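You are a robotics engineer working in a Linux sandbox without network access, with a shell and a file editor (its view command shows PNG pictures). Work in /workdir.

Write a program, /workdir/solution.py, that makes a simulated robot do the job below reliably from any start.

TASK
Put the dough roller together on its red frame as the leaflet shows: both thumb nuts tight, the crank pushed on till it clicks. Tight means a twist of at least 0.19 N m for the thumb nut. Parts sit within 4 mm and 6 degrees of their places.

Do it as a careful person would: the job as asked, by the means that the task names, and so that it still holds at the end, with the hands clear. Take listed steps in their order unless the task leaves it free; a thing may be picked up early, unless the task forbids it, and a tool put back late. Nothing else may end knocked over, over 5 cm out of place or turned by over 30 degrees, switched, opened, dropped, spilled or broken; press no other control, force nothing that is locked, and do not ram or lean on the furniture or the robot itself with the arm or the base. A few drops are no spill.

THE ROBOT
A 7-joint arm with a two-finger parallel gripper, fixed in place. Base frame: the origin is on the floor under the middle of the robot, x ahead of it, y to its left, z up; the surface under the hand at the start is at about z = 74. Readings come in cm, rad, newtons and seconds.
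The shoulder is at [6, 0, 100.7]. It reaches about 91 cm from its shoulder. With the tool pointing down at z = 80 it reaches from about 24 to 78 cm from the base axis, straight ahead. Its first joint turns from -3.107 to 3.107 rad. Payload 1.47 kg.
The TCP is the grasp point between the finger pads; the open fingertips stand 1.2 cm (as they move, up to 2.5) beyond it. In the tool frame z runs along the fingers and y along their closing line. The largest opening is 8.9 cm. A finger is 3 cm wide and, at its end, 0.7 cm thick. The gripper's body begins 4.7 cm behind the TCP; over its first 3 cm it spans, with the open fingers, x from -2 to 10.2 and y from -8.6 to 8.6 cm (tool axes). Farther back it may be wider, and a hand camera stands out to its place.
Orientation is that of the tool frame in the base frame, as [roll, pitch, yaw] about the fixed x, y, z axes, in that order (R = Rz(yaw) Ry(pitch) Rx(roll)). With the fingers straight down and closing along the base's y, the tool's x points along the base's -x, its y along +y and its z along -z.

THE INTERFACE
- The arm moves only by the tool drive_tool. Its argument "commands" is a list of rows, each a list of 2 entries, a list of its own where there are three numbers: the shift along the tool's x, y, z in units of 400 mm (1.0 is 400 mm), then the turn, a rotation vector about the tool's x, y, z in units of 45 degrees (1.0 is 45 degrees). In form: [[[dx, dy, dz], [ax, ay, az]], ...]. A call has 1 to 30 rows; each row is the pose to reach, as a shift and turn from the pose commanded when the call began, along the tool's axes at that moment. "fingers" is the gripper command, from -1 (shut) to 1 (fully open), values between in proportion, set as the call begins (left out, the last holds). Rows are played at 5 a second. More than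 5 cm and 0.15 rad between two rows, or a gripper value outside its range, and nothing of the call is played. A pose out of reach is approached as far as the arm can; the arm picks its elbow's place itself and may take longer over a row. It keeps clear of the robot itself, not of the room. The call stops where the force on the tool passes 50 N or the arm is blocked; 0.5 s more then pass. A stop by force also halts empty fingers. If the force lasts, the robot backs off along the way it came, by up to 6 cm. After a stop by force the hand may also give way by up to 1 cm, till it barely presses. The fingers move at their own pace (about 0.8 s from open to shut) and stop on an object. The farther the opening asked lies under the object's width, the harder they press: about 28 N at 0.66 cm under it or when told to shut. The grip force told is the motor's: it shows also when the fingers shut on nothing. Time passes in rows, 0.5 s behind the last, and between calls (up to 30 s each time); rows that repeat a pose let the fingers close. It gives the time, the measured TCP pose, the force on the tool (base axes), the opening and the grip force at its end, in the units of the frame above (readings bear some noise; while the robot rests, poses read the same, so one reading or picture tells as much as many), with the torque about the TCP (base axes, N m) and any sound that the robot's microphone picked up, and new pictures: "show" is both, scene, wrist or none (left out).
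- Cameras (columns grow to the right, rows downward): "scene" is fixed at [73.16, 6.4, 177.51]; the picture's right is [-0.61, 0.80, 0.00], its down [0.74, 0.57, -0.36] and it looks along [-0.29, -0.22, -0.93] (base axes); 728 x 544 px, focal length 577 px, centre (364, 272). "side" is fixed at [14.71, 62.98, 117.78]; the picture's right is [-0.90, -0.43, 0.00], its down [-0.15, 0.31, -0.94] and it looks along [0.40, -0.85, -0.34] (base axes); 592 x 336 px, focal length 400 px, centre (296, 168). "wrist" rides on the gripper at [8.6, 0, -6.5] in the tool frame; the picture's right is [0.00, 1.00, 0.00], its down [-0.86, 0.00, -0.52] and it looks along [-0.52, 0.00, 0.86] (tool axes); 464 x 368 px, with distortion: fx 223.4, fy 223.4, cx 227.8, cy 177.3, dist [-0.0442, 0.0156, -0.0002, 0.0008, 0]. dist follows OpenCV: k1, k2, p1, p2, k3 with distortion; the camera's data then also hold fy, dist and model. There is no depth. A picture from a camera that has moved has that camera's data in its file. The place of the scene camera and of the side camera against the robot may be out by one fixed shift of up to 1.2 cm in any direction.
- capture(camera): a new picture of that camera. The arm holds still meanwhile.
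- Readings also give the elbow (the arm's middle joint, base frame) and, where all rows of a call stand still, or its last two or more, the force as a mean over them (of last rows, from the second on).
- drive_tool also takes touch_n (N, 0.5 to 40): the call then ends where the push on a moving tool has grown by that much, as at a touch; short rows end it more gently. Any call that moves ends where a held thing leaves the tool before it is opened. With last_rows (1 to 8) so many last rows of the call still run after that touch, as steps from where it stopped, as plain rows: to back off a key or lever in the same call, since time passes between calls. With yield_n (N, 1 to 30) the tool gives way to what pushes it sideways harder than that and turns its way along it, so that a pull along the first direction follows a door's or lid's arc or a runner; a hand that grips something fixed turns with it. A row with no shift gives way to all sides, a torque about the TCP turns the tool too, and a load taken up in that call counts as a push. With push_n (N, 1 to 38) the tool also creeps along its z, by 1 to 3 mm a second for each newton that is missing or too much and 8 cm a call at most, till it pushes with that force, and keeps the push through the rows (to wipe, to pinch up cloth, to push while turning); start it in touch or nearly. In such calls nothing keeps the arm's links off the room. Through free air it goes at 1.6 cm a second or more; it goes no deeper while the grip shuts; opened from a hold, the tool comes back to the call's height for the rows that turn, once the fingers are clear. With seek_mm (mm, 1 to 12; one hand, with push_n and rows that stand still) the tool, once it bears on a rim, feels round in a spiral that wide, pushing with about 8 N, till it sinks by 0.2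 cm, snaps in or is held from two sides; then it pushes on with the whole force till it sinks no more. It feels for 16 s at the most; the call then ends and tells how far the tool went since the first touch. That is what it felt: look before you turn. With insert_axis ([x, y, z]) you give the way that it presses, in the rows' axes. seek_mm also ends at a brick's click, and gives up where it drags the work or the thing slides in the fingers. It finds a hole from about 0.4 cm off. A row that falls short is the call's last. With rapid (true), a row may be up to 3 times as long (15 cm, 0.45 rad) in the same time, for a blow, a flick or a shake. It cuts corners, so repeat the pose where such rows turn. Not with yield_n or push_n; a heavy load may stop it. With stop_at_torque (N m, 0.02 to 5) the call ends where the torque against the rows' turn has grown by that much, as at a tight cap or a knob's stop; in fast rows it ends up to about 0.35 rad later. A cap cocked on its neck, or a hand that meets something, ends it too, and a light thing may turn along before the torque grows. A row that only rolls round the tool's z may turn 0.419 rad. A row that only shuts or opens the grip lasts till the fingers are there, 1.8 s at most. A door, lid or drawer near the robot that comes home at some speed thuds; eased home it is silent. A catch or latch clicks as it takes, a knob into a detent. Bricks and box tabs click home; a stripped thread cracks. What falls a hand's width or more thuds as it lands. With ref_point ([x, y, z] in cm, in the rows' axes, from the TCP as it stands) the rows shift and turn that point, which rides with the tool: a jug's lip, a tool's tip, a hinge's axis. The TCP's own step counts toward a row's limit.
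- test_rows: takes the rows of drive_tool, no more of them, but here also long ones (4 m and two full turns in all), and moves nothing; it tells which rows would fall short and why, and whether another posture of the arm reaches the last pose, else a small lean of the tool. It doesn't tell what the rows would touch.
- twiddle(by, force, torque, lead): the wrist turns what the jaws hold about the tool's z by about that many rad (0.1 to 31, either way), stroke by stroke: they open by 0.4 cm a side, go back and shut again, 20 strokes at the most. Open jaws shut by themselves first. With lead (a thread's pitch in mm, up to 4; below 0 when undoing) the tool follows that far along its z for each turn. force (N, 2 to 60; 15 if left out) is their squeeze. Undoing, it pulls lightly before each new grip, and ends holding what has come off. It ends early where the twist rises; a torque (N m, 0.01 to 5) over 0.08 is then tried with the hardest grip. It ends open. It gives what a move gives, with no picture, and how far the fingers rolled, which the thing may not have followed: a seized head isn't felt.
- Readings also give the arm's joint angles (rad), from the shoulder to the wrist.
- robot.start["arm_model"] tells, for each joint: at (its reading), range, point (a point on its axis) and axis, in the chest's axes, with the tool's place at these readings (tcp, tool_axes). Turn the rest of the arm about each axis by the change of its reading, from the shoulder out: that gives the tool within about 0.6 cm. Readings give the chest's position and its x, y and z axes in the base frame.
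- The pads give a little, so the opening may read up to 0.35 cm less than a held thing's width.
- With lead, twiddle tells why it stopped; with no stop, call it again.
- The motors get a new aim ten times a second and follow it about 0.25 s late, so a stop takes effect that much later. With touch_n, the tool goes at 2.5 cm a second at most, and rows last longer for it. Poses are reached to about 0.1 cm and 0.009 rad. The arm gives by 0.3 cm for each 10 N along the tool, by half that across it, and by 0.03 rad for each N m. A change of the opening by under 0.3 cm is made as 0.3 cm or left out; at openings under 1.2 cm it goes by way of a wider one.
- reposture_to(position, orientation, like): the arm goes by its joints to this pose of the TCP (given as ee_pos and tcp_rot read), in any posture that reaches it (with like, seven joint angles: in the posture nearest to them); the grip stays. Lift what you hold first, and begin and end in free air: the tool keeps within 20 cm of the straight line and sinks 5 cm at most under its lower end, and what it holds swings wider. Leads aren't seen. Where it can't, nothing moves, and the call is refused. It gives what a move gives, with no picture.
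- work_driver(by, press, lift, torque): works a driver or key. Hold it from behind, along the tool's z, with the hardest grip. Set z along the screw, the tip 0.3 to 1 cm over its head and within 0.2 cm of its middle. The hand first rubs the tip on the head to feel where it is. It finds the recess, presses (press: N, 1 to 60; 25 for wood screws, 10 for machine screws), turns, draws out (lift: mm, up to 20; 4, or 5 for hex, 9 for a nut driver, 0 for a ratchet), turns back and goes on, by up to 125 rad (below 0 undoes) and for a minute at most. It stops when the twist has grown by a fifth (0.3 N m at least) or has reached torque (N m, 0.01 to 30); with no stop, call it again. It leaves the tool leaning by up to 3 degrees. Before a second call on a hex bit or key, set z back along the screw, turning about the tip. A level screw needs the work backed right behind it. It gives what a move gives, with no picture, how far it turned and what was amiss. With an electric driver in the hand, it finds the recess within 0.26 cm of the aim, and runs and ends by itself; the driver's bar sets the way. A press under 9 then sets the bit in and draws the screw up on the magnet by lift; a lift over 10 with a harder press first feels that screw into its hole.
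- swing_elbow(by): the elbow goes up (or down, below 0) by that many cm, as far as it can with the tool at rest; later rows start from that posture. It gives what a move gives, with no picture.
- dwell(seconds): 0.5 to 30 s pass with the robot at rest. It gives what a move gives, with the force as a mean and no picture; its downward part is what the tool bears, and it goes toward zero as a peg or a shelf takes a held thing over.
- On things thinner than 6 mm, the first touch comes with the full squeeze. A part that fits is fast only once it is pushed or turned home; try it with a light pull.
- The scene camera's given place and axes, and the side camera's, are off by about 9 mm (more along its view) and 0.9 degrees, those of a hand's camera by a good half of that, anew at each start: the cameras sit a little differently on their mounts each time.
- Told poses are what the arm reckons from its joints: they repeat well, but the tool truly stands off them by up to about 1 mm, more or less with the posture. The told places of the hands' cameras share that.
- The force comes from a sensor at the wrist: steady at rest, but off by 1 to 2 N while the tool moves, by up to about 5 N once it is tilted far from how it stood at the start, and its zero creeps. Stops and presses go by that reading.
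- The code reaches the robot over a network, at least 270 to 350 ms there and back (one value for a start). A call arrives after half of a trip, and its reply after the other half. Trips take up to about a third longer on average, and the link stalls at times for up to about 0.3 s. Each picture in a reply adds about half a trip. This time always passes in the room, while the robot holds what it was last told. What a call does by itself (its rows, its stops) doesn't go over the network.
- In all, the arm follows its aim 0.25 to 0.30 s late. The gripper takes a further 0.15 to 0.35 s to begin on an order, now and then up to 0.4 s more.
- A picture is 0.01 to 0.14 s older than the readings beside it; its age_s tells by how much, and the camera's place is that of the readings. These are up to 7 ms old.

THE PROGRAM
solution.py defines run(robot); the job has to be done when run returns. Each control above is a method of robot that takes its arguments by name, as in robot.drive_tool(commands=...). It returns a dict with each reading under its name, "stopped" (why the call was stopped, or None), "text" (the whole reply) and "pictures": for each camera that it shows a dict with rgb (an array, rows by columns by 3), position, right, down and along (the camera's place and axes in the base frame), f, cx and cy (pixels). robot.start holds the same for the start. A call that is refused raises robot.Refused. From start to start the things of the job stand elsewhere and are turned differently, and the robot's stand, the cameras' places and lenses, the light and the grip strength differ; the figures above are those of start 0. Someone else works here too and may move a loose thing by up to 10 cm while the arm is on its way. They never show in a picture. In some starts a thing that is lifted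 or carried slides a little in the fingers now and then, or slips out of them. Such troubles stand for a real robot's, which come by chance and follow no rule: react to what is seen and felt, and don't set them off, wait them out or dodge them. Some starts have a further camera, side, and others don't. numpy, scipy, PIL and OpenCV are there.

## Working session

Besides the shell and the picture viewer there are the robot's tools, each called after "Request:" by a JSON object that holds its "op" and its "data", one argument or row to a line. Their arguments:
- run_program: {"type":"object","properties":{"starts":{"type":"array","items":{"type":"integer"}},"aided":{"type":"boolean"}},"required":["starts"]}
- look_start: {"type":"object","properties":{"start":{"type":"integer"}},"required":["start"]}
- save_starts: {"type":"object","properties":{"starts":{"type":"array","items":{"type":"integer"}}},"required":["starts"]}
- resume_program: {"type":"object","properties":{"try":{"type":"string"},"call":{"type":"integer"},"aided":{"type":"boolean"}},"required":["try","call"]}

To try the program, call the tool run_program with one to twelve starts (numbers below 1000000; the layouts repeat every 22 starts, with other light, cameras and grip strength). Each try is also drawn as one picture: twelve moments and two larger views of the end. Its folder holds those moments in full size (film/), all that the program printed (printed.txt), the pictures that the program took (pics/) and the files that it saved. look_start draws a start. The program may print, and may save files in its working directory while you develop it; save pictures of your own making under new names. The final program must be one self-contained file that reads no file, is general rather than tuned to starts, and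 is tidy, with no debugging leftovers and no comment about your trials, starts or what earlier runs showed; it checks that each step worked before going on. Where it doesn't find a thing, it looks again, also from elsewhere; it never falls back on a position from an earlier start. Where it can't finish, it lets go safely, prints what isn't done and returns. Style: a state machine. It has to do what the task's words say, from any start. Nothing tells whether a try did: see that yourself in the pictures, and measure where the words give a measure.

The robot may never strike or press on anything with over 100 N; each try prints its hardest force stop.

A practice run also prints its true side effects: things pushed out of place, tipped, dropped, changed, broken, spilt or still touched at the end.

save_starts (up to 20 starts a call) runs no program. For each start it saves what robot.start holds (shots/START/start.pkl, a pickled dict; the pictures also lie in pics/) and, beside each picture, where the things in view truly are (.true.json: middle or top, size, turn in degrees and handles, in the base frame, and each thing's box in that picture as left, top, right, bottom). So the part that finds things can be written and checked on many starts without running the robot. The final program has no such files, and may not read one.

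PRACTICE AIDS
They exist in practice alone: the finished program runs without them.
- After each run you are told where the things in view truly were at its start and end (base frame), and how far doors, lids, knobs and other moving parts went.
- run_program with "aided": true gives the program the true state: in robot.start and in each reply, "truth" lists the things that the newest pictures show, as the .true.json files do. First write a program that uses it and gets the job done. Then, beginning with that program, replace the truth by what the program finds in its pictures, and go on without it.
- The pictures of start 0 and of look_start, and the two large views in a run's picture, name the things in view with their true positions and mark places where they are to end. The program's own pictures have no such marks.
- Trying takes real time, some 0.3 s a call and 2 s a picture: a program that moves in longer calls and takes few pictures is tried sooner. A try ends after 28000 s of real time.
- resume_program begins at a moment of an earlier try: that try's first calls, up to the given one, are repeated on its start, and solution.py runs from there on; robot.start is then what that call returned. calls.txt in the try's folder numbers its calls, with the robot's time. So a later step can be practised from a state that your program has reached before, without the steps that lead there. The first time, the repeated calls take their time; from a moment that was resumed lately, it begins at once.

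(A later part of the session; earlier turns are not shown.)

```bash
cd /workdir; cat src/e_world.py src/f_survey.py
```

```text
# ---------------------------------------------------------------- what is where

class Part:
    def __init__(self, kind):
        self.kind, self.pose, self.fitted = kind, None, False
        self.last_seen, self.tumbled, self.bound_for = None, False, np.zeros(3)

    @property
    def loose(self):
        return self.pose is not None and not self.fitted

    @property
    def body(self):
        return self.kind.shape, self.pose


class Bench:
    """Knows where the things are, and moves the arm among them."""

    def __init__(self, robot):
        self.arm = Arm(robot)
        self.frame = self.leaflet = self.rest = None
        kinds = [LONG_ROLLER, SHORT_ROLLER, PLATE, BOARD, BOARD, CRANK] + 2 * [BRASS, SPACER, TOP_BLOCK, NUT]
        self.parts = [Part(kind) for kind in kinds]
        self.held = self.in_hand = self.lay = self.fumbled = None
        self.shunned = []

    def fixtures(self):
        known = [(FRAME.shape, self.frame), (LEAFLET, self.leaflet)] + [p.body for p in self.parts if p.fitted]
        return [body for body in known if body[1] is not None]

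    def bodies(self, *but):
        loose = [p.body for p in self.parts if p.loose and p is not self.held]
        rest = [] if self.rest is None else [(ROLLER_REST, self.rest)]
        skipped = [p.pose for p in but]
        return [body for body in self.fixtures() + loose + rest if not any(body[1] is T for T in skipped)]

    def clearance(self, T, opening, bodies, within=2.0, load=None):
        """The least distance of the hand, the forearm and a load (shape, pose in the hand) to the bodies."""
        movers = [(hand_shape(opening), T)] + ([(load[0], T @ load[1])] if load else [])
        spine = self.arm.spine(T)
        least = min(within, spine[:, 2].min() - 6.5 - TABLE)
        for shape, U in bodies + [(fence, self.frame) for fence in FENCES if self.leaflet is not None]:
            least = min(least, shape.distance(apply(inverse(U), spine)).min() - 6.5)
            for mover, V in movers:
                least = gap(mover, V, shape, U, max(least, 0.01)) if least > 0 else least
        return least

    def headroom(self, T, opening, load):
        """The height over the table of the lowest point of the hand and its load."""
        movers = [(hand_shape(opening), T)] + ([(load[0], T @ load[1])] if load else [])
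        return min(apply(U, shape.points)[:, 2].min() for shape, U in movers) - TABLE

    def detour(self, start, goal):
        """The places to pass so that a load is over the frame for as short a stretch as can be."""
        a, b, hub = (complex(*apply(inverse(self.frame), p)[:2]) for p in (start[:3, 3], goal[:3, 3], self.arm.shoulder))
        corners = [complex(x, y) for x in (-15, 12) for y in (-15, 15)]
        porches = [complex(x, b.imag) for x in (-13, 13)] + [complex(b.real, y) for y in (-15, 15)]
        ways = [list(way) for count in range(3) for way in itertools.permutations(corners, count)]

        def cost(way):
            arcs = [hub + np.geomspace(p - hub, q - hub, 20) for p, q in zip([a] + way, way + [b])]
            over = [((abs(arc.real) < 9) & (abs(arc.imag) < 10)).mean() for arc in arcs]
            return sum(1 + abs(arc[-1] - arc[0]) * (1 + 6 * share) for arc, share in zip(arcs, over))

        way = min(ways + [way + [porch] for way in ways for porch in porches], key=cost)
        return [self.frame @ flat(place.real, place.imag, 0, 0) for place in way]

    def outlines(self, goal):
        """The corners, in polar form, of ever higher paths to the goal."""
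        a, b = self.arm.posture(), self.arm.polar(goal)
        places = self.detour(self.arm.aim, goal) if self.held else []
        if not places:
            yield [a, b]
        for z in TABLE + np.arange(8, 34, 3):
            passes = [np.r_[self.arm.polar(T)[:2], z, (a + (b - a) * (k + 1) / len(places))[3:]] for k, T in enumerate(places)]
            top = max(z, b[2])
            if z > min(a[2], b[2]):
                yield [a, np.r_[a[:2], max(z, a[2]), a[3:]], *passes, *(np.r_[q[:2], top, q[3:]] for q in passes[-1:] + [b]), b]

    def route(self, goal, opening):
        """A free path to the goal: straight if that is clear, else over an arch that is high enough."""
        arm, bodies = self.arm, self.bodies()
        load = (self.held.kind.shape, self.in_hand) if self.held else None
        ends = [(T, self.clearance(T, opening, bodies, load=load)) for T in (arm.aim, goal)]
        floor = min([2.0] + [self.headroom(T, opening, load) - 0.3 for T, _ in ends])
        for widest, knots in itertools.product((1.8, 0.7), self.outlines(goal)):
            path = []
            for q, r in zip(knots, knots[1:]):
                A, B = arm.unpolar(q), arm.unpolar(r)
                turn = abs(r[0] + r[3] - q[0] - q[3]) + 1.2 * norm((r - q)[4:]) + 0.5 * abs(r[0] - q[0]) * norm(q[4:])
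                count = int(np.ceil(max(apart(A, B) / 3.8, turn / 0.135) - 1e-6))
                path += [arm.unpolar(q + (r - q) * (k + 1) / count) for k in range(count)]
            slack = min(1.0, arm.slack(goal), arm.slack(arm.aim))
            path = [arm.pulled_in(T, slack) for T in path[:-1]] + [goal]
            halves = [between(A, B, 0.5) for A, B in zip([arm.aim] + path, path)]
            for T in path[:-1] + halves:
                margin = min([widest] + [0.6 * room + 0.2 * apart(T, end) for end, room in ends])
                if self.headroom(T, opening, load) < floor or self.clearance(T, opening, bodies, load=load) < margin - 0.05:
                    break
            else:
                return [T for A, B in zip([arm.aim] + path, path) for T in self.split(A, B)]
        raise Setback("no free way")

    @staticmethod
    def split(A, B):
        count = int(max(apart(A, B) / 4.9, norm(turn_of(inverse(A) @ B)) / 0.148)) + 1
        return [between(A, B, (k + 1) / count) for k in range(count)]

    def untangle(self, bearing, twist):
        """Brings the arm into its plain posture, high above the table."""
        arm, q = self.arm, self.arm.posture()
        if q[2] < TABLE + 29:
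            arm.follow(arm.line(arm.pulled_in(at_height(arm.aim, TABLE + 30)), 4.0))
        arm.straighten(arm.unpolar(np.array([bearing, 46, TABLE + 32, twist, 0, 0])))

    def travel(self, goal, opening=None, show=None):
        arm = self.arm
        for _ in range(2):
            path = self.route(goal, arm.opening if opening is None else max(opening, arm.opening))
            if arm.follow(path + [goal] * bool(show), opening, show):
                return
            if arm.reply["stopped"]:
                break
            self.untangle(arm.polar(self.frame)[0], arm.polar(goal)[3])
        raise Setback("the arm was held up on its way")

    def viewpoint(self, target, distance, yaw, lean=(0, 0)):
        """The tool pose from which the hand's camera looks at a point."""
        T = tool_pose((0, 0, 0), yaw, lean)
        return shifted(T, target - apply(T, CAMERA_PLACE + distance * CAMERA_LOOK))

    def look(self, goal, opening=None):
        self.travel(self.arm.pulled_in(goal), opening, "wrist")
        return self.arm.picture()

    def rise(self):
        """Takes the hand straight up, till it is clear of what stands round it."""
        arm = self.arm
        near_frame = self.frame is not None and apart(at_height(arm.at, TABLE), self.frame) < 16
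        height = TABLE + (22 if near_frame else 10)
        if arm.at[2, 3] < height:
            arm.follow(arm.line(arm.pulled_in(at_height(arm.aim, height), 0.6)))

    def withdraw(self):
        bearing, _, _, twist, _, _ = self.arm.posture()
        self.travel(self.arm.unpolar(np.array([bearing, 40, TABLE + 32, twist, 0, 0])))
# ---------------------------------------------------------------- finding things

def remounted(picture, T, x):
    """Where a thing at T would seem to be if the camera sat otherwise on its mount by x."""
    return picture.pose @ inverse(pose(x[:3], x[3:6])) @ inverse(picture.pose) @ T


def spot_frame(pictures):
    """The rough place of the frame, as the largest red patch on the table; None if there is none."""
    overhead = Overhead(pictures, [], (50, 0), (45, 70), 0.5)
    red = cv2.blur(overhead.layer(TABLE + 2, "red")[1].astype(np.float32), (29, 29))
    return overhead.grid[np.unravel_index(red.argmax(), red.shape)] if red.max() > 0.45 else None


def measure_frame(bench, near, views):
    """Finds the frame's pose and the true mount of the hand's camera together, from views all round."""
    guesses = [T for p in views for T in Overhead([p], [], near, (18, 18), 0.3).candidates(FRAME, FRAME.lyings[0], 1)]
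    if len(guesses) < 3:
        return False
    yaw = np.angle(np.exp(4j * np.array([yaw_of(T) for T in guesses])).sum()) / 4
    middle = np.median([T[:2, 3] for T in guesses], axis=0)
    T = max((flat(*middle, yaw + k * np.pi / 2) for k in range(4)),
            key=lambda T: sum(p.tint_at("white", apply(T, LABEL), [(FRAME.shape, raised(T, -0.1))]) or 0 for p in views))
    sightings = [(p, FRAME.shape, lambda x, p=p: remounted(p, slid(T, x[6:]), x), []) for p in views]
    x = fit(sightings, (0.5, 0.5, 0.5, 0.01, 0.01, 0.01, 1, 1, 0.1), (14, 12, 10, 8, 6, 5, 4, 3, 2, 1.5, 1.5))
    if min(p.support(FRAME.shape, place(x), [])[0] for p, _, place, _ in sightings) < 0.3:
        return False
    bench.arm.mounts["wrist"] = bench.arm.mounts["wrist"] @ pose(x[:3], x[3:6])
    bench.frame = slid(T, x[6:])
    return True


def find_leaflet(bench, pictures):
    """The pose of the leaflet, which stands behind the frame."""
    slope = pose(turn=(0, -LEAFLET_SLOPE, 0))
    guesses = np.array([bench.frame @ flat(x, y, yaw * DEG, 0) @ slope
                        for x in np.arange(14, 36, 1.0) for y in np.arange(-18, 18, 1.5) for yaw in range(-12, 13, 2)])
    rim, inward = LEAFLET.points[::3], np.cross(Z, LEAFLET.tangents[::3]) * -0.9
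    score = np.zeros(len(guesses))
    for picture in pictures:
        level, seen = picture.plain.mean(axis=2), picture.uncovered([(FRAME.shape, bench.frame)])
        inner, outer = (picture.project(points @ guesses[:, :3, :3].transpose(0, 2, 1) + guesses[:, None, :3, 3])
                        for points in (rim + inward, rim - inward))
        step = np.clip(sample(level, inner) - sample(level, outer), -0.2, 0.2)
        score += (step * sample(seen, inner) * sample(seen, outer)).mean(axis=1)
    T = guesses[score.argmax()]
    return slid(T, fit([(p, LEAFLET, lambda x: slid(T, x), bench.fixtures()) for p in pictures], (1, 1, 0.05), (5, 3, 2)))


def on_ground(bench, part, T):
    """The pose T, which is one on the table, set on whatever lies under it."""
    under = [(FRAME.shape, bench.frame, 0.65)] + [(*p.body, 1.0) for p in bench.parts
                                                  if p.kind in (BOARD, PLATE) and p.loose and p is not part and p.pose[2, 2] > 0.9]
    T = at_height(T, TABLE + part.kind.lying_of(T).pose[2, 3])
    for shape, U, height in under:
        if shape.distance(apply(inverse(U), [(*T[:2, 3], TABLE + 0.45)]))[0] < 0:
            return raised(T, height)
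    return T


def sighting(bench, part, T, pictures, reaches=(3, 2, 1.5, 1.5)):
    """A guess at a loose part's pose, refined, and how sure it is."""
    bodies = bench.bodies(part)
    T = settle_on_table(part.kind, on_ground(bench, part, T), pictures, bodies, reaches)
    return T, rate(part.kind, T, pictures, bodies)


def propped(bench, part, T, pictures):
    """A guess at a loose part's pose, refined on the chance that it leans on something, and how sure it is."""
    kind, bodies = part.kind, bench.bodies(part)
    pivot = pose(apply(T, kind.patch).mean(axis=0))

    def place(x):
        return pivot @ pose(x[:3], x[3:]) @ inverse(pivot) @ T

    U = place(fit([(p, kind.shape, place, bodies) for p in pictures], (1, 1, 1, 0.3, 0.3, 0.3), (12, 10, 8, 6, 5, 4, 3, 2, 2)))
    return U, rate(kind, U, pictures, bodies) - 0.12


def can_rest(bench, part, T):
    """Whether the part, at this pose, would be borne by something and sunk in nothing."""
    shape = part.kind.shape
    gaps = [gap(shape, T, *body, 0.5) for body in bench.bodies(part) if body[0] is not ROLLER_REST]
    lowest = apply(T, shape.points)[:, 2].min() - TABLE
    return min(gaps + [lowest]) > -0.3 and min(gaps + [lowest - 0.7 * (part.kind in (LONG_ROLLER, SHORT_ROLLER))]) < 0.35


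def find_part(bench, part, pictures, middle, half, tumbled=False):
    """Looks for a part on a stretch of the table: lying as it was laid out, or else in any way."""
    kind, part.pose = part.kind, None
    overhead = Overhead(pictures, bench.bodies(), middle, half, 0.2 if max(half) > 8 else 0.1)
    guesses = [T for lying in kind.lyings[:None if tumbled else 1] for T in overhead.candidates(kind, lying, 2)]
    found = sorted((sighting(bench, part, T, pictures) for T in guesses), key=lambda f: -f[1])
    if tumbled and len(pictures) > 1 and not any(sure > 0.8 and can_rest(bench, part, T) for T, sure in found):
        found += [propped(bench, part, T, pictures) for T, _ in found[:4]]
    T, sure = max((f for f in found if can_rest(bench, part, f[0])), key=lambda f: f[1], default=(None, 0))
    if sure < 0.75 or max(half) < 40: print(f"  find {kind.name[:9]}", [(f[0][:3, 3].round(1).tolist(), kind.lyings.index(kind.lying_of(f[0])), "t" * int(kind.is_tilted(f[0])), round(float(f[1]), 2)) for f in sorted(found, key=lambda f: -f[1])[:2]])  # DEV
    if sure > 0.55:
        part.pose = part.last_seen = T
    return sure


def refresh(bench, picture):
    """Brings what is known of the loose parts in view up to date; those that have gone are sought nearby."""
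    for part in bench.parts:
        if not part.loose or part is bench.held:
            continue
        lying = part.kind.lying_of(part.pose)
        if part.pose[2, 3] > TABLE + lying.pose[2, 3] + 2 or part.kind.is_tilted(part.pose):
            continue
        was, sharpness = part.pose, picture.sharpness(part.pose[:3, 3])
        if sharpness < 6.5 or picture.support(*part.body, bench.bodies(part))[1] < 0.75:
            continue
        T, sure = sighting(bench, part, was, [picture])
        if sure < 0.9 or sharpness > 11:
            stance = flat(*was[:2, 3], 0)
            near = span(-0.6, 0.6, 1.5 / sharpness)
            turns = span(-0.12, 0.12, 0.04) if part.kind.period else (0,)
            T, sure = track(part.kind, was, stance, (near, near, (0,), (0,), (0,), turns),
                            (1, 1, 1e-6, 1e-6, 1e-6, 0.3 if part.kind.period else 1e-6), [picture], bench.bodies(part))
        print(f"  see {part.kind.name[:9]} moved {apart(T, was):.2f} sure {sure:.2f}") if sure < 0.7 or apart(T, was) > 0.3 else 0  # DEV
        if sure > 0.55:
            part.pose = part.last_seen = T
        elif sharpness > 8:
            find_part(bench, part, [picture], was[:2, 3], (14, 14), lying is not part.kind.lyings[0])


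def overview(bench, target, distance, twist=np.pi):
    """A picture of a place on the table from above it, taken as near to this twist and distance as can be."""
    arm = bench.arm
    bearing = arm.polar(flat(*target[:2], 0))[0]
    outward = np.array([np.cos(bearing), np.sin(bearing)])
    for extra, turn, lean in itertools.product((0, 5, 10, 16), (0, 0.5, 1), span(0, 40, 8) * DEG):
        T = bench.viewpoint(target, distance + extra, bearing + twist + turn * (np.pi - twist), lean * outward)
        if arm.reaches(T) and bench.clearance(T, FULL_OPENING, bench.bodies()) > 1.5:
            return bench.look(T, FULL_OPENING)
    return bench.look(arm.unpolar(np.array([bearing, 60, TABLE + 32, np.pi, 0.3, 0])), FULL_OPENING)


def examine(bench, part):
    """Looks closely at a part from two sides, to tell in which way it lies."""
    target = apply(part.pose, part.kind.patch).mean(axis=0)
    twists = (125 * DEG, 235 * DEG)[::1 if bench.arm.posture()[3] < np.pi else -1]
    reach = norm(part.kind.shape.hi.max(axis=0) - part.kind.shape.lo.min(axis=0))
    views = [overview(bench, target, 15 + 0.6 * reach, twist) for twist in twists]
    find_part(bench, part, views, target[:2], (7, 7), tumbled=True)
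    DEBUG.extend((p, [part.body] * (part.pose is not None)) for p in views)  # DEV
    part.tumbled = part.pose is None


def seek(bench, part):
    """Looks for a missing part, first where it was last, then all over the table."""
    places = [apply(bench.frame, (x, y, 0)) for x, y in ((-16, -38), (12, -40), (13, -8), (-16, -8), (-14, 24), (12, 24))]
    if part.last_seen is not None:
        places.sort(key=lambda place: norm(place - part.last_seen[:3, 3]))
        places.insert(0, at_height(part.last_seen, TABLE)[:3, 3])
    for place in places:
        views = []
        for twists in ((np.pi,), (105 * DEG, 255 * DEG))[:2 if part.last_seen is not None else 1]:
            views += [overview(bench, place, 30, twist) for twist in twists]
            for other in bench.parts:
                if other.pose is None and (other is part or not other.tumbled):
                    find_part(bench, other, views, place[:2], (24, 24), other.tumbled)
            if part.pose is not None and part.tumbled:
                examine(bench, part)
            if part.pose is not None:
                return
    part.tumbled = True
    raise Setback("the %s is not to be seen" % part.kind.name)


def survey(bench, attempt):
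    """Finds the frame, the leaflet and the loose parts."""
    arm = bench.arm
    near = spot_frame([arm.picture("scene"), arm.picture("wrist")])
    for bearing in (0, -0.7, 0.7):
        if near is None:
            picture = bench.look(arm.unpolar(np.array([bearing, 48, TABLE + 36, np.pi, 0, 0])), FULL_OPENING)
            near = spot_frame([picture, arm.picture("scene")])
    if near is None:
        raise Setback("the frame is not to be seen")
    bench.frame = flat(*near, 0)
    bearing = arm.polar(bench.frame)[0]
    twists = np.array([25, 115, 205, 295] if arm.posture()[3] < np.pi else [335, 245, 155, 65]) * DEG
    if abs(arm.reply["joint angles"][2]) > 0.5:
        bench.untangle(bearing, twists[0])
    views = [bench.look(bench.viewpoint(np.r_[near, TABLE + 7], 29 + attempt, bearing + twist), FULL_OPENING) for twist in twists]
    if not measure_frame(bench, near, views):
        raise Setback("the frame could not be measured")
    bench.leaflet = find_leaflet(bench, views)
    views += [overview(bench, apply(bench.frame, (x, y, 0)), 34) for x, y in ((4, -33), (0, 24))]
    reach = abs(bench.frame[:2, :2]) @ (32, 46)
    for part in bench.parts:
        find_part(bench, part, views, apply(bench.frame, (0, -7, 0))[:2], reach)
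    rollers = [part.pose for part in bench.parts if part.kind in (LONG_ROLLER, SHORT_ROLLER) and part.loose]
    if len(rollers) == 2:
        bench.rest = at_height(between(*rollers, 0.5), TABLE)
```

```bash
cd /workdir; cat src/g_grasp.py
```

```text
# ---------------------------------------------------------------- taking and putting down

RAKING = 8.0


class Pinch:
    """A way to take a lying part: where the fingertips end, the tool's yaw and the width between the pads."""

    def __init__(self, tip, yaw, width):
        self.tip, self.yaw, self.width = np.array(tip, float), yaw, width

    def tool(self, lean=0.0, askew=0.0, ahead=None):
        """The tool's pose, leaned about the closing line, with the middle of the fingertips `ahead` of the tip."""
        if ahead is None:
            ahead = 1.5 * (np.cos(lean) - max(0.2, 1 - abs(lean) / (31 * DEG)))
        upright = tool_pose((0, 0, 0), self.yaw + askew)
        T = upright @ pose(turn=(0, lean, 0))
        middle = self.tip + np.sign(lean) * ahead * upright[:3, 0] + 1.5 * abs(np.sin(lean)) * Z
        return shifted(T, middle - apply(T, tip_length(self.width) * Z))


def both_ways(tip, yaw, width):
    return [Pinch(tip, yaw, width), Pinch(np.multiply(tip, (-1, -1, 1)), yaw + np.pi, width)]


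def all_round(tip, width):
    return [Pinch(tip, yaw * DEG, width) for yaw in range(0, 360, 15)]


def fitting_options(part, lying):
    """The pinches, with the tool's poses, from which a part can go straight to its seat."""
    kind, height, side = part.kind, lying.pose[2, 3], lying.pose[0, 0]
    if kind is BOARD:
        face = lying.pose[1, 2]
        across, height = (-1.3, 9.35) if part.bound_for[0] > 0 else (0.9, 8.95)
        pinch = Pinch((face * across, 0, height), np.arctan2(0, face), 1.0)
        return [(pinch, pinch.tool(15 * DEG, ahead=0), None, 0.0)]
    if kind in (LONG_ROLLER, SHORT_ROLLER):
        pinches = [Pinch((0, 1.0, height - 0.8), -np.pi / 2, 3.2)]
    else:
        pinches = {BRASS: both_ways((0, 0, 0.6), 0, 1.9), SPACER: both_ways((0, 0, 2.15), 0, 1.9),
                   TOP_BLOCK: both_ways((0, 0, 1.2), 0, 1.9), PLATE: both_ways((0, 0, 0.2), np.pi / 2, 5.4),
                   NUT: all_round((0, 0, 0.4), 2.6), CRANK: [Pinch((side * CRANK_ARM, -1.9, 0.25), np.pi / 2, 1.7)]}[kind]
    return [(pinch, pinch.tool(), None, 0.0) for pinch in pinches]


def extent(kind, lying):
    return abs(lying.pose[:3, :3]) @ (kind.shape.hi.max(axis=0) - kind.shape.lo.min(axis=0))


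def fetching_pinches(kind, lying):
    """The pinches by which a part can be moved on the table."""
    (width, length, _), height, side = extent(kind, lying), lying.pose[2, 3], lying.pose[0, 0]
    if kind in (LONG_ROLLER, SHORT_ROLLER):
        return [Pinch((0, y, height - 0.8), v * np.pi / 2, 3.2) for v in (-1, 1) for y in (0.7, -1.5, 3)]
    if lying.edgewise:
        return both_ways((0, 0, lying.level - 1.6), np.pi / 2 * lying.flips, 1.0)
    if kind in (BOARD, PLATE):
        return [p for y in (0, -2, 2, -4, 4) for p in both_ways((0, y, 0.15), np.pi / 2, width)]
    if kind is CRANK:
        return [Pinch((side * CRANK_ARM, -1.9, 0.2), v * np.pi / 2, 1.7) for v in (-1, 1)] \
            + [Pinch((side * 0.2, HUB_LENGTH / 2, 0.2), yaw, HUB_LENGTH) for yaw in (0, np.pi)]
    if kind is NUT and lying.flips != 1:
        return all_round((0, 0, 0.2), 2.6) + all_round((0, 0, 0.85), 2.6)
    return [p for z in (0.25, 0.9) for s in (0, -0.8, 0.8)
            for p in both_ways((s, 0, z), 0, length) + both_ways((0, s / 2, z), np.pi / 2, width)]


class Grasp:
    """The tool's pose on a part, the opening to come with, and the part's attitude for putting it down again."""

    def __init__(self, width, tool, opening, attitude=None, askew=0.0):
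        self.width, self.tool, self.opening, self.attitude, self.askew = width, tool, opening, attitude, askew


def approach_room(bench, part, T, opening):
    """The hand's least distance to other things on its way straight down to T."""
    if apply(T, hand_shape(opening).points)[:, 2].min() < TABLE - 0.05:
        return 0.0
    bodies, room = bench.bodies(part), 1.0
    for height in (0, 2.5, 5, 8):
        room = bench.clearance(raised(T, height), opening, bodies, room) if room > 0 else room
    return room


def first_free(bench, part, where, options, slack):
    """The first of the options (pinch, tool, attitude, askew) that is in reach and has room, as a Grasp."""
    lying = part.kind.lying_of(where).pose
    stance = where @ inverse(lying)
    options = [option for option in options if bench.arm.reaches(stance @ option[1], slack)
               and not any(abs(stance @ option[1] - T).max() < 0.5 for T in bench.shunned)][:400]
    for spare, room in ((1.5, 0.7), (1.0, 0.35), (0.7, 0.15)):
        for pinch, tool, attitude, askew in options:
            opening = min(pinch.width + spare + 3.2 * abs(np.sin(askew)), FULL_OPENING)
            if approach_room(bench, part, stance @ tool, opening) >= room:
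                return Grasp(pinch.width, inverse(lying) @ tool, opening, attitude, askew)
    return None


def righting_options(kind, lying):
    """Leaning pinches from which a tipped part can be turned a quarter toward upright and set down."""
    for pinch in fetching_pinches(kind, lying):
        for lean, roll in ((52 * DEG, -1), (-28 * DEG, 1)):
            axis = pinch.tool()[:3, 1]
            rolled = kind.lying_of(pose(turn=axis * roll * np.pi / 2) @ lying.pose)
            depth = abs(pinch.tool()[:3, 0]) @ extent(kind, lying) / 2 if kind is not NUT or lying.flips == 1 else 1.3
            if rolled.flips < lying.flips and norm(pinch.tip) < 0.3:
                tool = pinch.tool(lean, ahead=depth + 0.2 - 1.5 * np.cos(lean))
                yield pinch, tool, pose(turn=axis * roll * 80 * DEG) @ lying.pose, 0.0


def standing_options(lying):
    """Leaning pinches near the end of a board, from which it can be stood on its other end."""
    height, width = (2.8, 1.0) if lying.edgewise else (0.12, 5.0)
    for lean, end in itertools.product((34, 26, 42, -24, -14, -4), (1, -1)):
        pinch = Pinch((0, end * 4.0, height), end * np.sign(lean) * np.pi / 2, width)
        yield pinch, pinch.tool(lean * DEG), pose(turn=(end * np.pi / 2, 0, 0)) @ lying.pose, 0.0


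def useful_grasp(bench, part, where):
    """A grasp that brings the job on: one to fit the part with, or to turn it toward the way it has to lie for that."""
    kind, arm = part.kind, bench.arm
    lying = kind.lying_of(where)
    stance = where @ inverse(lying.pose)
    if lying.flips:
        options = standing_options(lying) if kind is BOARD else righting_options(kind, lying)
        options = [o for o in options if arm.bend(stance @ o[1]) > 8 * DEG and arm.polar(stance @ o[1])[4] > -30 * DEG]
    else:
        options = sorted(fitting_options(part, lying), key=lambda o: abs(arm.polar(stance @ o[1])[3] - np.pi))
    return first_free(bench, part, where, options, 1.2)


def fetching_grasp(bench, part):
    """Any grasp that takes the part where it lies, as upright and as square as may be; or None."""
    lying = part.kind.lying_of(part.pose)
    stance, options = part.pose @ inverse(lying.pose), []
    askews = (0,) if part.kind is NUT else (0, -10, 10, -20, 20)
    for pinch, askew, lean in itertools.product(fetching_pinches(part.kind, lying), askews, range(-48, 49, 4)):
        tool = pinch.tool(lean * DEG, askew * DEG)
        if bench.arm.slack(stance @ tool) > 0.8:
            _, _, _, twist, _, sideways = bench.arm.polar(stance @ tool)
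            cost = abs(lean) + 1.2 * abs(askew) + 20 * abs(sideways) + 5 * abs(twist - np.pi)
            options.append((cost + 6 * norm(pinch.tip) + 2 * pinch.width, (pinch, tool, lying.pose, askew * DEG)))
    return first_free(bench, part, part.pose, [option for _, option in sorted(options, key=lambda o: o[0])], 0.8)


def pick(bench, part, grasp):
    """Goes down on the part from above it, shuts the fingers and lifts it a little."""
    arm, T, lying = bench.arm, part.pose @ grasp.tool, part.kind.lying_of(part.pose)
    if lying.edgewise:
        bench.travel(raised(T, 4), grasp.opening)
    else:
        arm.follow(arm.line(raised(T, 3.2)), grasp.opening)
    if not arm.follow(arm.line(T, 0.5), touch_n=4):
        bench.shunned.append(T)
        raise Setback("the fingers met something on their way down")
    arm.drive([T] * 5, 0, show="none" if lying.edgewise else "wrist")
    if not -0.5 < arm.opening - grasp.width < 0.3 + 4.2 * abs(grasp.askew):
        arm.grip(grasp.opening)
        part.tumbled = bench.fumbled is part
        bench.fumbled = part
        raise Setback("the fingers did not get hold of the " + part.kind.name)
    stance = flat(*apply(T, tip_length(grasp.width) * Z)[:2], yaw_of(T))
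    part.pose = squared = stance @ pose(turn=(0, 0, grasp.askew)) @ inverse(stance) @ part.pose
    if not lying.edgewise:
        near, yaw = span(-0.4, 0.4, 0.1), 0.05 if part.kind.period else 1e-6
        turns = np.linspace(0, -grasp.askew, 9 if grasp.askew else 1)
        part.pose, sure = track(part.kind, squared, stance, (near, near, (0,), (0,), (0,), turns),
                                (0.3, 0.3, 1e-6, 1e-6, 1e-6, yaw), [arm.picture()], bench.bodies(part))
        print(f"  took {(inverse(stance) @ part.pose)[:2, 3].round(2) - (inverse(stance) @ squared)[:2, 3].round(2)} sure {sure:.2f} w {arm.opening}")  # DEV
        DEBUG.append((arm.picture(), [part.body]))  # DEV
    bench.held, bench.in_hand, bench.lay, arm.holding = part, inverse(arm.at) @ part.pose, lying, grasp.width
    arm.follow(arm.line(arm.pulled_in(raised(T, 4), 0.6)))


def headings(bench, part):
    """The directions in which a part can slide, those toward room and easy reach first."""
    shape, bodies, ways = part.kind.shape, bench.bodies(part), []
    for heading in span(0, 345, 15) * DEG:
        slide = [shifted(part.pose, apply(flat(0, 0, heading, 0), (way, 0, 0))) for way in (0, 1, 2, 3.5, 5, 6.5, RAKING)]
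        rooms = [min(gap(shape, T, *body, 5) for body in bodies) for T in slide]
        if min(rooms) > min(rooms[0], 0) - 0.15:
            ways.append((max(abs(bench.arm.polar(slide[-1])[1] - 54), 10) - 2 * rooms[-1], heading))
    return [heading for _, heading in sorted(ways)]


def strokes(bench, part):
    """The tool's poses at both ends of strokes by which the shut fingertips could push a part along."""
    outline = apply(part.pose, part.kind.shape.outline(Z * 1e3)[0])
    for heading, height in itertools.product(headings(bench, part), (0.25, 0.9)):
        stance = flat(*outline[:, :2].mean(axis=0), heading + np.pi)
        points = apply(inverse(stance), outline[outline[:, 2] > TABLE + height + 0.15])
        reach = max(np.ptp(points[:, 1]) / 2 - 1.8, 0) if len(points) else 0
        for y, lean, yaw in itertools.product({0, -reach, reach}, (0, 25 * DEG, 52 * DEG), span(0, 270, 90) * DEG):
            behind = points[abs(points[:, 1] - y) < 0.8, 0]
            if len(behind):
                yield [stance @ Pinch((behind.max() + x, y, height), yaw, 0).tool(share * lean, ahead=1.5 * np.cos(lean))
                       for x, share in ((2.2 - 1.1 * lean, 1), (-RAKING, 0.73))]


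def rake(bench, part):
    """Pushes a part that cannot be taken where it lies toward a better place."""
    arm, others = bench.arm, bench.bodies(part)
    for start, end in strokes(bench, part):
        if not arm.reaches(start, -0.4) or not arm.reaches(end):
            continue
        start = arm.pulled_in(start, 0.3)
        if approach_room(bench, part, start, 0) > 0.25 and gap(hand_shape(0), start, *part.body, 1) > -0.2 \
                and all(bench.clearance(T, 0, others, 0.5) > 0.25 for T in arm.line(end, 1.0, start) + [raised(end, 4)]):
            break
    else:
        raise Setback("there is no way to take the " + part.kind.name)
    print("  rake", (inverse(bench.frame) @ start)[:3, 3].round(1), (inverse(bench.frame) @ end)[:3, 3].round(1), (arm.polar(start) * [1 / DEG, 1, 1, 1 / DEG, 1 / DEG, 1 / DEG]).round(), "#", arm.robot.calls())  # DEV
    bench.travel(raised(start, 5), 0)
    arm.follow(arm.line(raised(start, 2)) + arm.line(start, 0.4, raised(start, 2)), touch_n=3)
    DEBUG.append((arm.picture(), [part.body]))  # DEV
    arm.follow(arm.line(raised(end, arm.aim[2, 3] - start[2, 3]), 0.5), touch_n=8)
    print("  raked", (arm.at - end)[:3, 3].round(2), arm.reply["stopped"])  # DEV
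    DEBUG.append((arm.picture(), []))  # DEV
    arm.follow(arm.line(raised(between(arm.aim, start, 0.05), 5)))
    part.pose, part.last_seen, part.tumbled = None, shifted(part.pose, 0.6 * (end - start)[:3, 3]), True


def measure_hold(bench, picture):
    """Sees how the held part sits in the fingers, which may have let it slide or swing."""
    kind, was = bench.held.kind, picture.tool @ bench.in_hand
    pads = picture.tool @ pose((0, 0, tip_length(bench.arm.holding) - 0.6))
    spans = [span(-0.5, 0.5, 0.1), span(-0.4, 0.4, 0.1), span(-0.2, 0.8, 0.1), (0,), span(-0.12, 0.12, 0.04), (0,)]
    spread = [0.2, 0.2, 0.1, 0.01, 0.05, 0.01]
    if bench.lay.edgewise:
        spans[::2], spread[::2] = [(0,)] * 3, [1e-6] * 3
    T, sure = track(kind, was, pads, spans, spread, [picture], bench.fixtures())
    bench.in_hand = inverse(picture.tool) @ T
    D = inverse(pads) @ T @ inverse(was) @ pads  # DEV
    print(f"  hold {D[:3, 3].round(2)} {(turn_of(D) / DEG).round(1)} sure {sure:.2f} w {bench.arm.opening}")  # DEV
    DEBUG.append((picture, [(kind.shape, T)]))  # DEV


def let_go(bench, spare, *way):
    """Opens the fingers a little and takes the hand away, by these shifts from where it is."""
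    arm, part, width = bench.arm, bench.held, max(bench.arm.holding, bench.arm.opening)
    part.pose = part.last_seen = arm.at @ bench.in_hand
    bench.held = arm.holding = None
    arm.grip(width + spare, 5)
    path = [arm.aim]
    for shift in way:
        path += arm.line(arm.pulled_in(shifted(arm.aim, shift), 0.6), 2.0 if shift[2] > 1 else 0.5, path[-1])
    arm.follow(path[1:])


def note_loss(bench):
    """Marks the part that has left the fingers as lying anyhow near here, and opens the fingers again."""
    arm, part, width = bench.arm, bench.held, bench.arm.holding
    part.pose, part.last_seen, part.tumbled = None, arm.at @ bench.in_hand, True
    print("  lost at", (inverse(bench.frame) @ part.last_seen)[:3, 3].round(1), "#", arm.robot.calls())  # DEV
    bench.held = arm.holding = None
    arm.grip(width + 0.6)


def set_on_table(bench, T):
    """The held part's pose T at the height where the part, or else the hand, comes down on the table."""
    hand = apply(T @ inverse(bench.in_hand), hand_shape(bench.arm.holding).points)
    own = apply(T, bench.held.kind.shape.outline(apply(inverse(T), T[:3, 3] + (1e3, 1e3, 0)))[0])
    return raised(T, TABLE - min(own[:, 2].min(), hand[:, 2].min() - 0.1))


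def free_spot(bench, attitude):
    """A pose on the table, in this attitude, at which the held part can be put down and be taken again."""
    arm, part = bench.arm, bench.held
    lying = part.kind.lying_of(attitude)
    flipping = part.kind.is_tilted(attitude)
    level = set_on_table(bench, raised(attitude, TABLE))
    tool = level @ inverse(bench.in_hand)
    lean = np.arccos(np.clip(-tool[2, 2], -1, 1))
    pointing, facing = np.arctan2(tool[1, 2], tool[0, 2]), yaw_of(tool)
    if flipping or lying is not bench.lay:
        turns = [turn * DEG - pointing for turn in (-90, 90)]
    elif lean > 0.3:
        turns = [turn * DEG - pointing for turn in (0, -25, 25, -55, 55, -90, 90)]
    else:
        turns = [turn * DEG - facing for turn in (0, -45, 45, -90, 90)]
    spots, bodies, awkward = [], bench.bodies(part), flipping or lying.flips or part.kind is BOARD
    for x, y in itertools.product(span(-22, 18, 2.5), span(-46, 34, 2.5)):
        place = apply(bench.frame, (x, y, 0))
        bearing, radius = arm.polar(pose(place))[:2]
        best = 54 if awkward else 68 if lean > 0.3 else np.clip(radius, 45, 66)
        for rank, turn in enumerate(turns if 42 < radius < 69 else ()):
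            cost = norm(place - part.pose[:3, 3]) + 2 * abs(radius - best) + 2.5 * rank
            spots.append((cost, flat(*place[:2], bearing + turn, 0) @ level))
    for room in (5, 3) if awkward else (2.5, 1.2):
        for _, spot in sorted(spots, key=lambda s: s[0]):
            T = spot @ inverse(bench.in_hand)
            if arm.reaches(T) and all(gap(part.kind.shape, spot, *body, room) >= room for body in bodies) \
                    and approach_room(bench, part, T, arm.holding + 1.2) > 0.8 \
                    and (flipping or useful_grasp(bench, part, spot)):
                return spot
    raise Setback("there is no free place on the table")


def put_down(bench, attitude):
    """Sets the held part on a free place of the table."""
    arm, part = bench.arm, bench.held
    spot = free_spot(bench, attitude)
    measure_hold(bench, bench.look(raised(spot, 3) @ inverse(bench.in_hand)))
    T = set_on_table(bench, spot) @ inverse(bench.in_hand)
    arm.follow(arm.line(raised(T, 1.0)))
    arm.follow(arm.line(raised(T, -0.3), 0.25), touch_n=3)
    let_go(bench, 1.2, 5 * Z)
    part.pose = at_height(spot, TABLE + part.kind.lying_of(spot).pose[2, 3])
    part.tumbled = part.kind.is_tilted(attitude)
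```

```bash
cd /workdir; cat src/h_fitting.py
```

```text
# ---------------------------------------------------------------- fitting the parts

class Step:
    """One step of the leaflet: a kind of part, its place on the frame and the tool's attitudes there, the best first."""

    def __init__(self, kind, place, attitudes, method):
        self.kind, self.place, self.attitudes, self.method = kind, np.array(place, float), attitudes, method
        self.seat, self.done = None, False

    def is_seat(self, T):
        """Whether a pose in the frame's axes is the seat; rollers and the crank may turn about their axles."""
        axes = (Y,) if self.kind in (LONG_ROLLER, SHORT_ROLLER, CRANK) else (Z,) if self.kind is NUT else (Y, Z)
        askew = max(norm((T - self.seat)[:3, :3] @ axis) for axis in axes)
        return apart(T, self.seat) < (0.4 if self.kind is CRANK else 0.3) and askew < 4.5 * DEG


def seat_in_reach(bench, step):
    """The held part's seat in the frame's own axes, turned so that the arm can put it there."""
    for attitude in step.attitudes:
        held = attitude @ bench.in_hand
        turn = np.arctan2(-held[0, 1], held[1, 1])
        seat = pose(step.place, (0, 0, turn - wrap(turn, step.kind.period) if step.kind.period else turn))
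        if held[2, 2] < 0:
            seat = seat @ pose(turn=(0, np.pi, 0))
        if bench.arm.reaches(bench.frame @ seat @ inverse(bench.in_hand)):
            return seat
    raise Setback("the seat is out of reach")


def frame_in_view(bench, picture):
    """The frame's pose as this picture has it, which takes out what the arm errs by in this posture."""
    held = [(bench.held.kind.shape, picture.tool @ bench.in_hand)] if bench.held else []
    bodies = [part.body for part in bench.parts if part.fitted] + held
    x = fit([(picture, FRAME.shape, lambda x: slid(bench.frame, x), bodies)], (0.05, 0.05, 0.002), (3, 2, 1.5, 1.5))
    print(f"  frame {x[:2].round(2)} {x[2] / DEG:.2f}")  # DEV
    DEBUG[-1][1].append((FRAME.shape, slid(bench.frame, x))) if DEBUG[-1][0] is picture else 0  # DEV
    return slid(bench.frame, x)


def measure_slide(bench, frame):
    """A board between the fingers is edge-on to the hand's camera, so the scene camera tells how far it has slid."""
    arm, none = bench.arm, (0,)
    picture, was = arm.picture("scene"), arm.at @ bench.in_hand
    fitted = [part.body for part in bench.parts if part.fitted]
    for near in (span(-4, 4, 0.25), span(-0.5, 0.5, 0.25)):
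        seen, clear = track(FRAME, frame, frame, (near, near, none, none, none, (-0.02, 0, 0.02)),
                        (1, 1, 1, 0.015, 0.015, 0.015), [picture], fitted + [(BOARD.shape, was)])
        arm.mounts["scene"] = inverse(picture.told) @ frame @ inverse(seen) @ picture.pose
    pads = arm.at @ pose((0, 0, tip_length(arm.holding) - 0.6))
    spans = (span(-0.9, 0.9, 0.15), none, span(-0.6, 1.2, 0.15), none, span(-0.18, 0.18, 0.03), none)
    T, sure = track(BOARD, was, pads, spans, (0.3, 1e-6, 0.3, 1e-6, 0.05, 1e-6), [picture], fitted + [(FRAME.shape, frame)])
    D = inverse(pads) @ T @ inverse(was) @ pads  # DEV
    print(f"  slide {D[:3, 3].round(2)} {(turn_of(D) / DEG).round(1)} sure {sure:.2f} frame {clear:.2f}", np.round(picture.support(BOARD.shape, T, fitted + [(FRAME.shape, frame)]), 2))  # DEV
    DEBUG.append((picture, [(BOARD.shape, T), (FRAME.shape, frame)]))  # DEV
    if min(sure, clear) > 0.35:
        bench.in_hand = inverse(arm.at) @ T


def line_up(bench, seat, way):
    """Brings the held part along `way`, offsets from its seat, and looks; returns the tool's pose that seats it."""
    arm = bench.arm
    stops = [bench.frame @ shifted(seat, offset) @ inverse(bench.in_hand) for offset in way]
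    path = bench.route(stops[0], arm.opening)
    for T in stops[1:]:
        path += [path[-1]] + arm.line(T, 1.0, path[-1])
    if not arm.follow(path + path[-1:], show="wrist"):
        raise Setback("the arm was held up on its way")
    picture = arm.picture()
    measure_hold(bench, picture)
    frame = frame_in_view(bench, picture)
    if bench.lay.edgewise:
        measure_slide(bench, frame)
    return frame @ seat @ inverse(bench.in_hand)


def lower(bench, goal, height, touch=4):
    """Lowers the tool to a height above the goal, or till it touches; tells the height reached."""
    arm = bench.arm
    arm.follow(arm.line(raised(arm.aim, goal[2, 3] + height - arm.at[2, 3]), 0.45), touch_n=touch)
    print(f"  lowered {(arm.at[:3, 3] - goal[:3, 3]).round(2)} want {height:.2f} F {arm.force}")  # DEV
    return arm.at[2, 3] - goal[2, 3]


def feel_in(bench, goal, push=8, way=-Z):
    """Feels round for the opening that the held part bears on."""
    arm = bench.arm
    arm.drive([arm.aim] * 3, push_n=push, seek_mm=3, insert_axis=(arm.aim[:3, :3].T @ way).tolist())
    arm.aim = arm.at
    print(f"  felt {(arm.at[:3, 3] - goal[:3, 3]).round(2)} F {arm.force}", arm.reply.get("heard"), (arm.reply["stopped"] or "")[:70])  # DEV


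def insert(bench, goal, entry, height):
    """Lowers the held part from just above its entry to a height over its seat."""
    bench.arm.trim(raised(goal, entry + 0.35))
    for _ in range(3):
        if lower(bench, goal, height) < max(height, 0) + 0.25:
            return
        feel_in(bench, goal)
    raise Setback("the %s does not go in" % bench.held.kind.name)


def slide_in_block(bench, step):
    entry = POST_TOP - step.place[2]
    goal = line_up(bench, step.seat, np.outer((entry + 3.2, entry + 0.7), Z))
    lowest_tips = {BRASS: 7.75, SPACER: 9.0, TOP_BLOCK: 12.45}[step.kind]
    insert(bench, goal, entry, max(0.0, TABLE + lowest_tips + tip_length(bench.arm.holding) - goal[2, 3]))
    let_go(bench, 0.7, (TABLE + 19 - bench.arm.at[2, 3]) * Z)


def lay_in_roller(bench, step):
    entry = STUD_TOP - step.place[2]
    goal = line_up(bench, step.seat, np.outer((entry + 3.2, entry + 0.7), Z))
    insert(bench, goal, entry, -0.2)
    let_go(bench, 0.9, (TABLE + 19 - bench.arm.at[2, 3]) * Z)


def put_on_plate(bench, step):
    entry = STUD_TOP - step.place[2]
    goal = line_up(bench, step.seat, np.outer((entry + 2.5, entry + 0.8), Z))
    insert(bench, goal, entry, -0.2)
    let_go(bench, 1.0, 5 * Z)


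def lay_on_board(bench, step):
    """Beside its seat the rollers leave no room for a finger, so the board is held flat between the fingers by one end.
    It goes on the far pin first, and comes down on the near pin as the fingers open."""
    arm, out = bench.arm, np.sign(step.place[0])
    rim = pose((step.place[0], -PEG_Y - 0.68, PEG_FOOT))
    hooked = rim @ pose(turn=(7 * DEG, 0, 0)) @ inverse(rim) @ shifted(step.seat, -0.05 * Y)
    goal = line_up(bench, hooked, [(out * 3, 0, 7), (out * 3, 0, 1.5)])
    arm.follow(arm.line(raised(goal, 1.3), 0.8), touch_n=4)
    arm.trim(raised(goal, 1.2), 3)
    lower(bench, goal, -0.05)
    rest, back = arm.aim, -arm.aim[:3, 2]
    free = arm.follow(arm.line(shifted(rest, 0.6 * bench.frame[:3, 1]), 0.1), touch_n=3.5)
    print(f"  pulled {(inverse(bench.frame)[:3, :3] @ (arm.at - goal)[:3, 3]).round(2)} F {arm.force} w {arm.opening} {free}")  # DEV
    if free:
        arm.follow(arm.line(raised(arm.aim, 1.5), 0.5))
        raise Setback("the feed board does not go on its pin")
    arm.drive([rest], show="wrist")
    DEBUG.append((arm.picture(), [(BOARD.shape, arm.at @ bench.in_hand), (FRAME.shape, bench.frame)]))  # DEV
    let_go(bench, 0.8, 2.5 * back, 2.5 * back + 9 * Z)


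def nudge_board(bench, step, seen):
    """Turns a board that lies on top of one pin about the other one, by a push on its outer edge."""
    arm, out = bench.arm, np.sign(step.place[0])
    high = max(apply(inverse(bench.frame) @ seen, np.outer((-PEG_Y, PEG_Y), Y)), key=lambda hole: hole[2])
    outward = out * (high[0] - step.place[0])
    y = np.sign(high[1]) * (PEG_Y if outward > 0 else -5.45)
    start, end = (bench.frame @ tool_pose((out * (PEG_X + 4.0 + room), y, PEG_FOOT + 0.25 + tip_length(0)), np.pi)
                  for room in (max(outward, 0) + 0.8, -0.35))
    bench.travel(raised(start, 6), 0)
    arm.follow(arm.line(start, 1.0), touch_n=3)
    arm.follow(arm.line(end, 0.1), touch_n=2)
    print(f"  nudged {outward:.2f} to {(inverse(bench.frame) @ arm.at)[:3, 3].round(2)} F {arm.force} {(arm.reply['stopped'] or '')[:30]}")  # DEV
    arm.follow(arm.line(start) + arm.line(raised(start, 9), 3, start))


def screw_on_nut(bench, step):
    arm = bench.arm
    entry = STUD_TOP - step.place[2]
    goal = line_up(bench, step.seat, np.outer((entry + 2.5, entry + 0.9), Z))
    arm.trim(raised(goal, entry + 0.5))
    lower(bench, goal, -0.2)
    bench.held = arm.holding = None
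    for _ in range(3):
        arm.read(arm.robot.twiddle(by=31, torque=0.3, lead=1.25))
        arm.aim = arm.at
        print(f"  twiddled {(arm.at[:3, 3] - goal[:3, 3]).round(2)}", arm.reply["t"], arm.reply["text"].split("chest axes")[1].splitlines()[1:], arm.reply["stopped"])  # DEV
        DEBUG.append((arm.picture(), []))  # DEV
        if "twist" in arm.reply["text"]:
            break
    arm.follow(arm.line(raised(arm.aim, 5)), 4.5)


def push_on_crank(bench, step):
    arm = bench.arm
    along = bench.frame[:3, 1]
    goal = line_up(bench, step.seat, [(0, -3.6, 9), (0, -3.4, 0), (0, -2.6, 0)])
    arm.trim(shifted(goal, -2.2 * along), 3)
    for _ in range(3):
        left = (goal[:3, 3] - arm.at[:3, 3]) @ along
        arm.follow(arm.line(shifted(arm.aim, along * (left + 0.4)), 0.2), touch_n=6)
        print("  slid", (arm.at[:3, 3] - goal[:3, 3]).round(2), arm.force, arm.reply.get("heard"))  # DEV
        if "heard" not in arm.reply:
            feel_in(bench, goal, 14, along)
        if "heard" in arm.reply:
            return let_go(bench, 2.0, 10 * Z)
    arm.follow(arm.line(shifted(arm.aim, -2.5 * along), 0.3), touch_n=6)
    raise Setback("the crank does not click on")


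def inspect(bench, step):
    """Looks at a part on its seat; tells its pose and how sure the sight is."""
    arm, kind, T = bench.arm, step.kind, bench.frame @ step.seat
    bearing, _, _, twist, _, _ = arm.polar(arm.aim)
    yaw = bearing + twist
    near, none = span(-0.3, 0.3, 0.15), (0,)
    spans, spread = (near, near, span(-0.2, 2, 0.15), none, none, none), (0.2, 0.2, 0.3, 0.05, 0.05, 0.05)
    view = bench.viewpoint(T[:3, 3], 20, yaw)
    if step.method is slide_in_block:
        view = shifted(view, -6 * view[:3, 0] - np.sign(step.place[1]) * 7 * bench.frame[:3, 1])
    if kind is BOARD:
        view = bench.viewpoint(T[:3, 3] - 8 * bench.frame[:3, 0], 20, yaw_of(bench.frame) + np.pi)
        spans = (near[::2], near[::2], (0, 0.45, 0.9), (-0.13, 0, 0.13), (-0.2, 0, 0.2), span(-0.12, 0.12, 0.04))
        spread = (0.3, 0.3, 0.3, 0.1, 0.15, 0.1)
    if kind is CRANK:
        view = bench.viewpoint(apply(bench.frame, step.place - 2 * Z), 22, yaw_of(bench.frame) + np.pi / 2)
        view = shifted(view, 3 * bench.frame[:3, 0])
        T = bench.frame @ pose(step.place, (0, np.pi / 2, 0))
        spans, spread = (none, span(-1.2, 0.3, 0.3), none, none, span(-1.6, 1.6, 0.08), none), (0.05, 0.3, 0.05, 0.01, 0.1, 0.01)
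    picture = bench.look(at_height(view, max(view[2, 3], TABLE + 20.5)), 7)
    U, sure = track(kind, T, T, spans, spread, [picture], bench.fixtures())
    D = inverse(T) @ U  # DEV
    print(f"  seated {D[:3, 3].round(2)} {(turn_of(D) / DEG).round(1)} sure {sure:.2f}")  # DEV
    DEBUG.append((picture, [(kind.shape, U)]))  # DEV
    return U, sure


def leaflet_steps():
    def down(*yaws):
        return [tool_pose((0, 0, 0), yaw * DEG) for yaw in yaws]

    def blocks(kind, z):
        return [Step(kind, (0, y, z), down(180, 0), slide_in_block) for y in (-FORK_Y, FORK_Y)]

    level = [tool_pose((0, 0, 0), np.pi, (0, -np.pi / 2))]
    return [*blocks(BRASS, FORK_FLOOR), Step(LONG_ROLLER, (0, 0, LOWER_AXLE), down(270), lay_in_roller),
            *blocks(SPACER, LOWER_AXLE), Step(SHORT_ROLLER, (0, 0, UPPER_AXLE), down(270), lay_in_roller),
            *blocks(TOP_BLOCK, UPPER_AXLE),
            *(Step(BOARD, (x, 0, PEG_FOOT), level, lay_on_board) for x in (-PEG_X, PEG_X)),
            Step(PLATE, (0, 0, POST_TOP), down(270, 90), put_on_plate),
            *(Step(NUT, (v * STUD_X, -v * FORK_Y, POST_TOP + 1), down(180, 135, 225), screw_on_nut) for v in (1, -1)),
            Step(CRANK, (0, -AXLE_END - 0.1, LOWER_AXLE - AXLE_SAG), down(90), push_on_crank)]
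```

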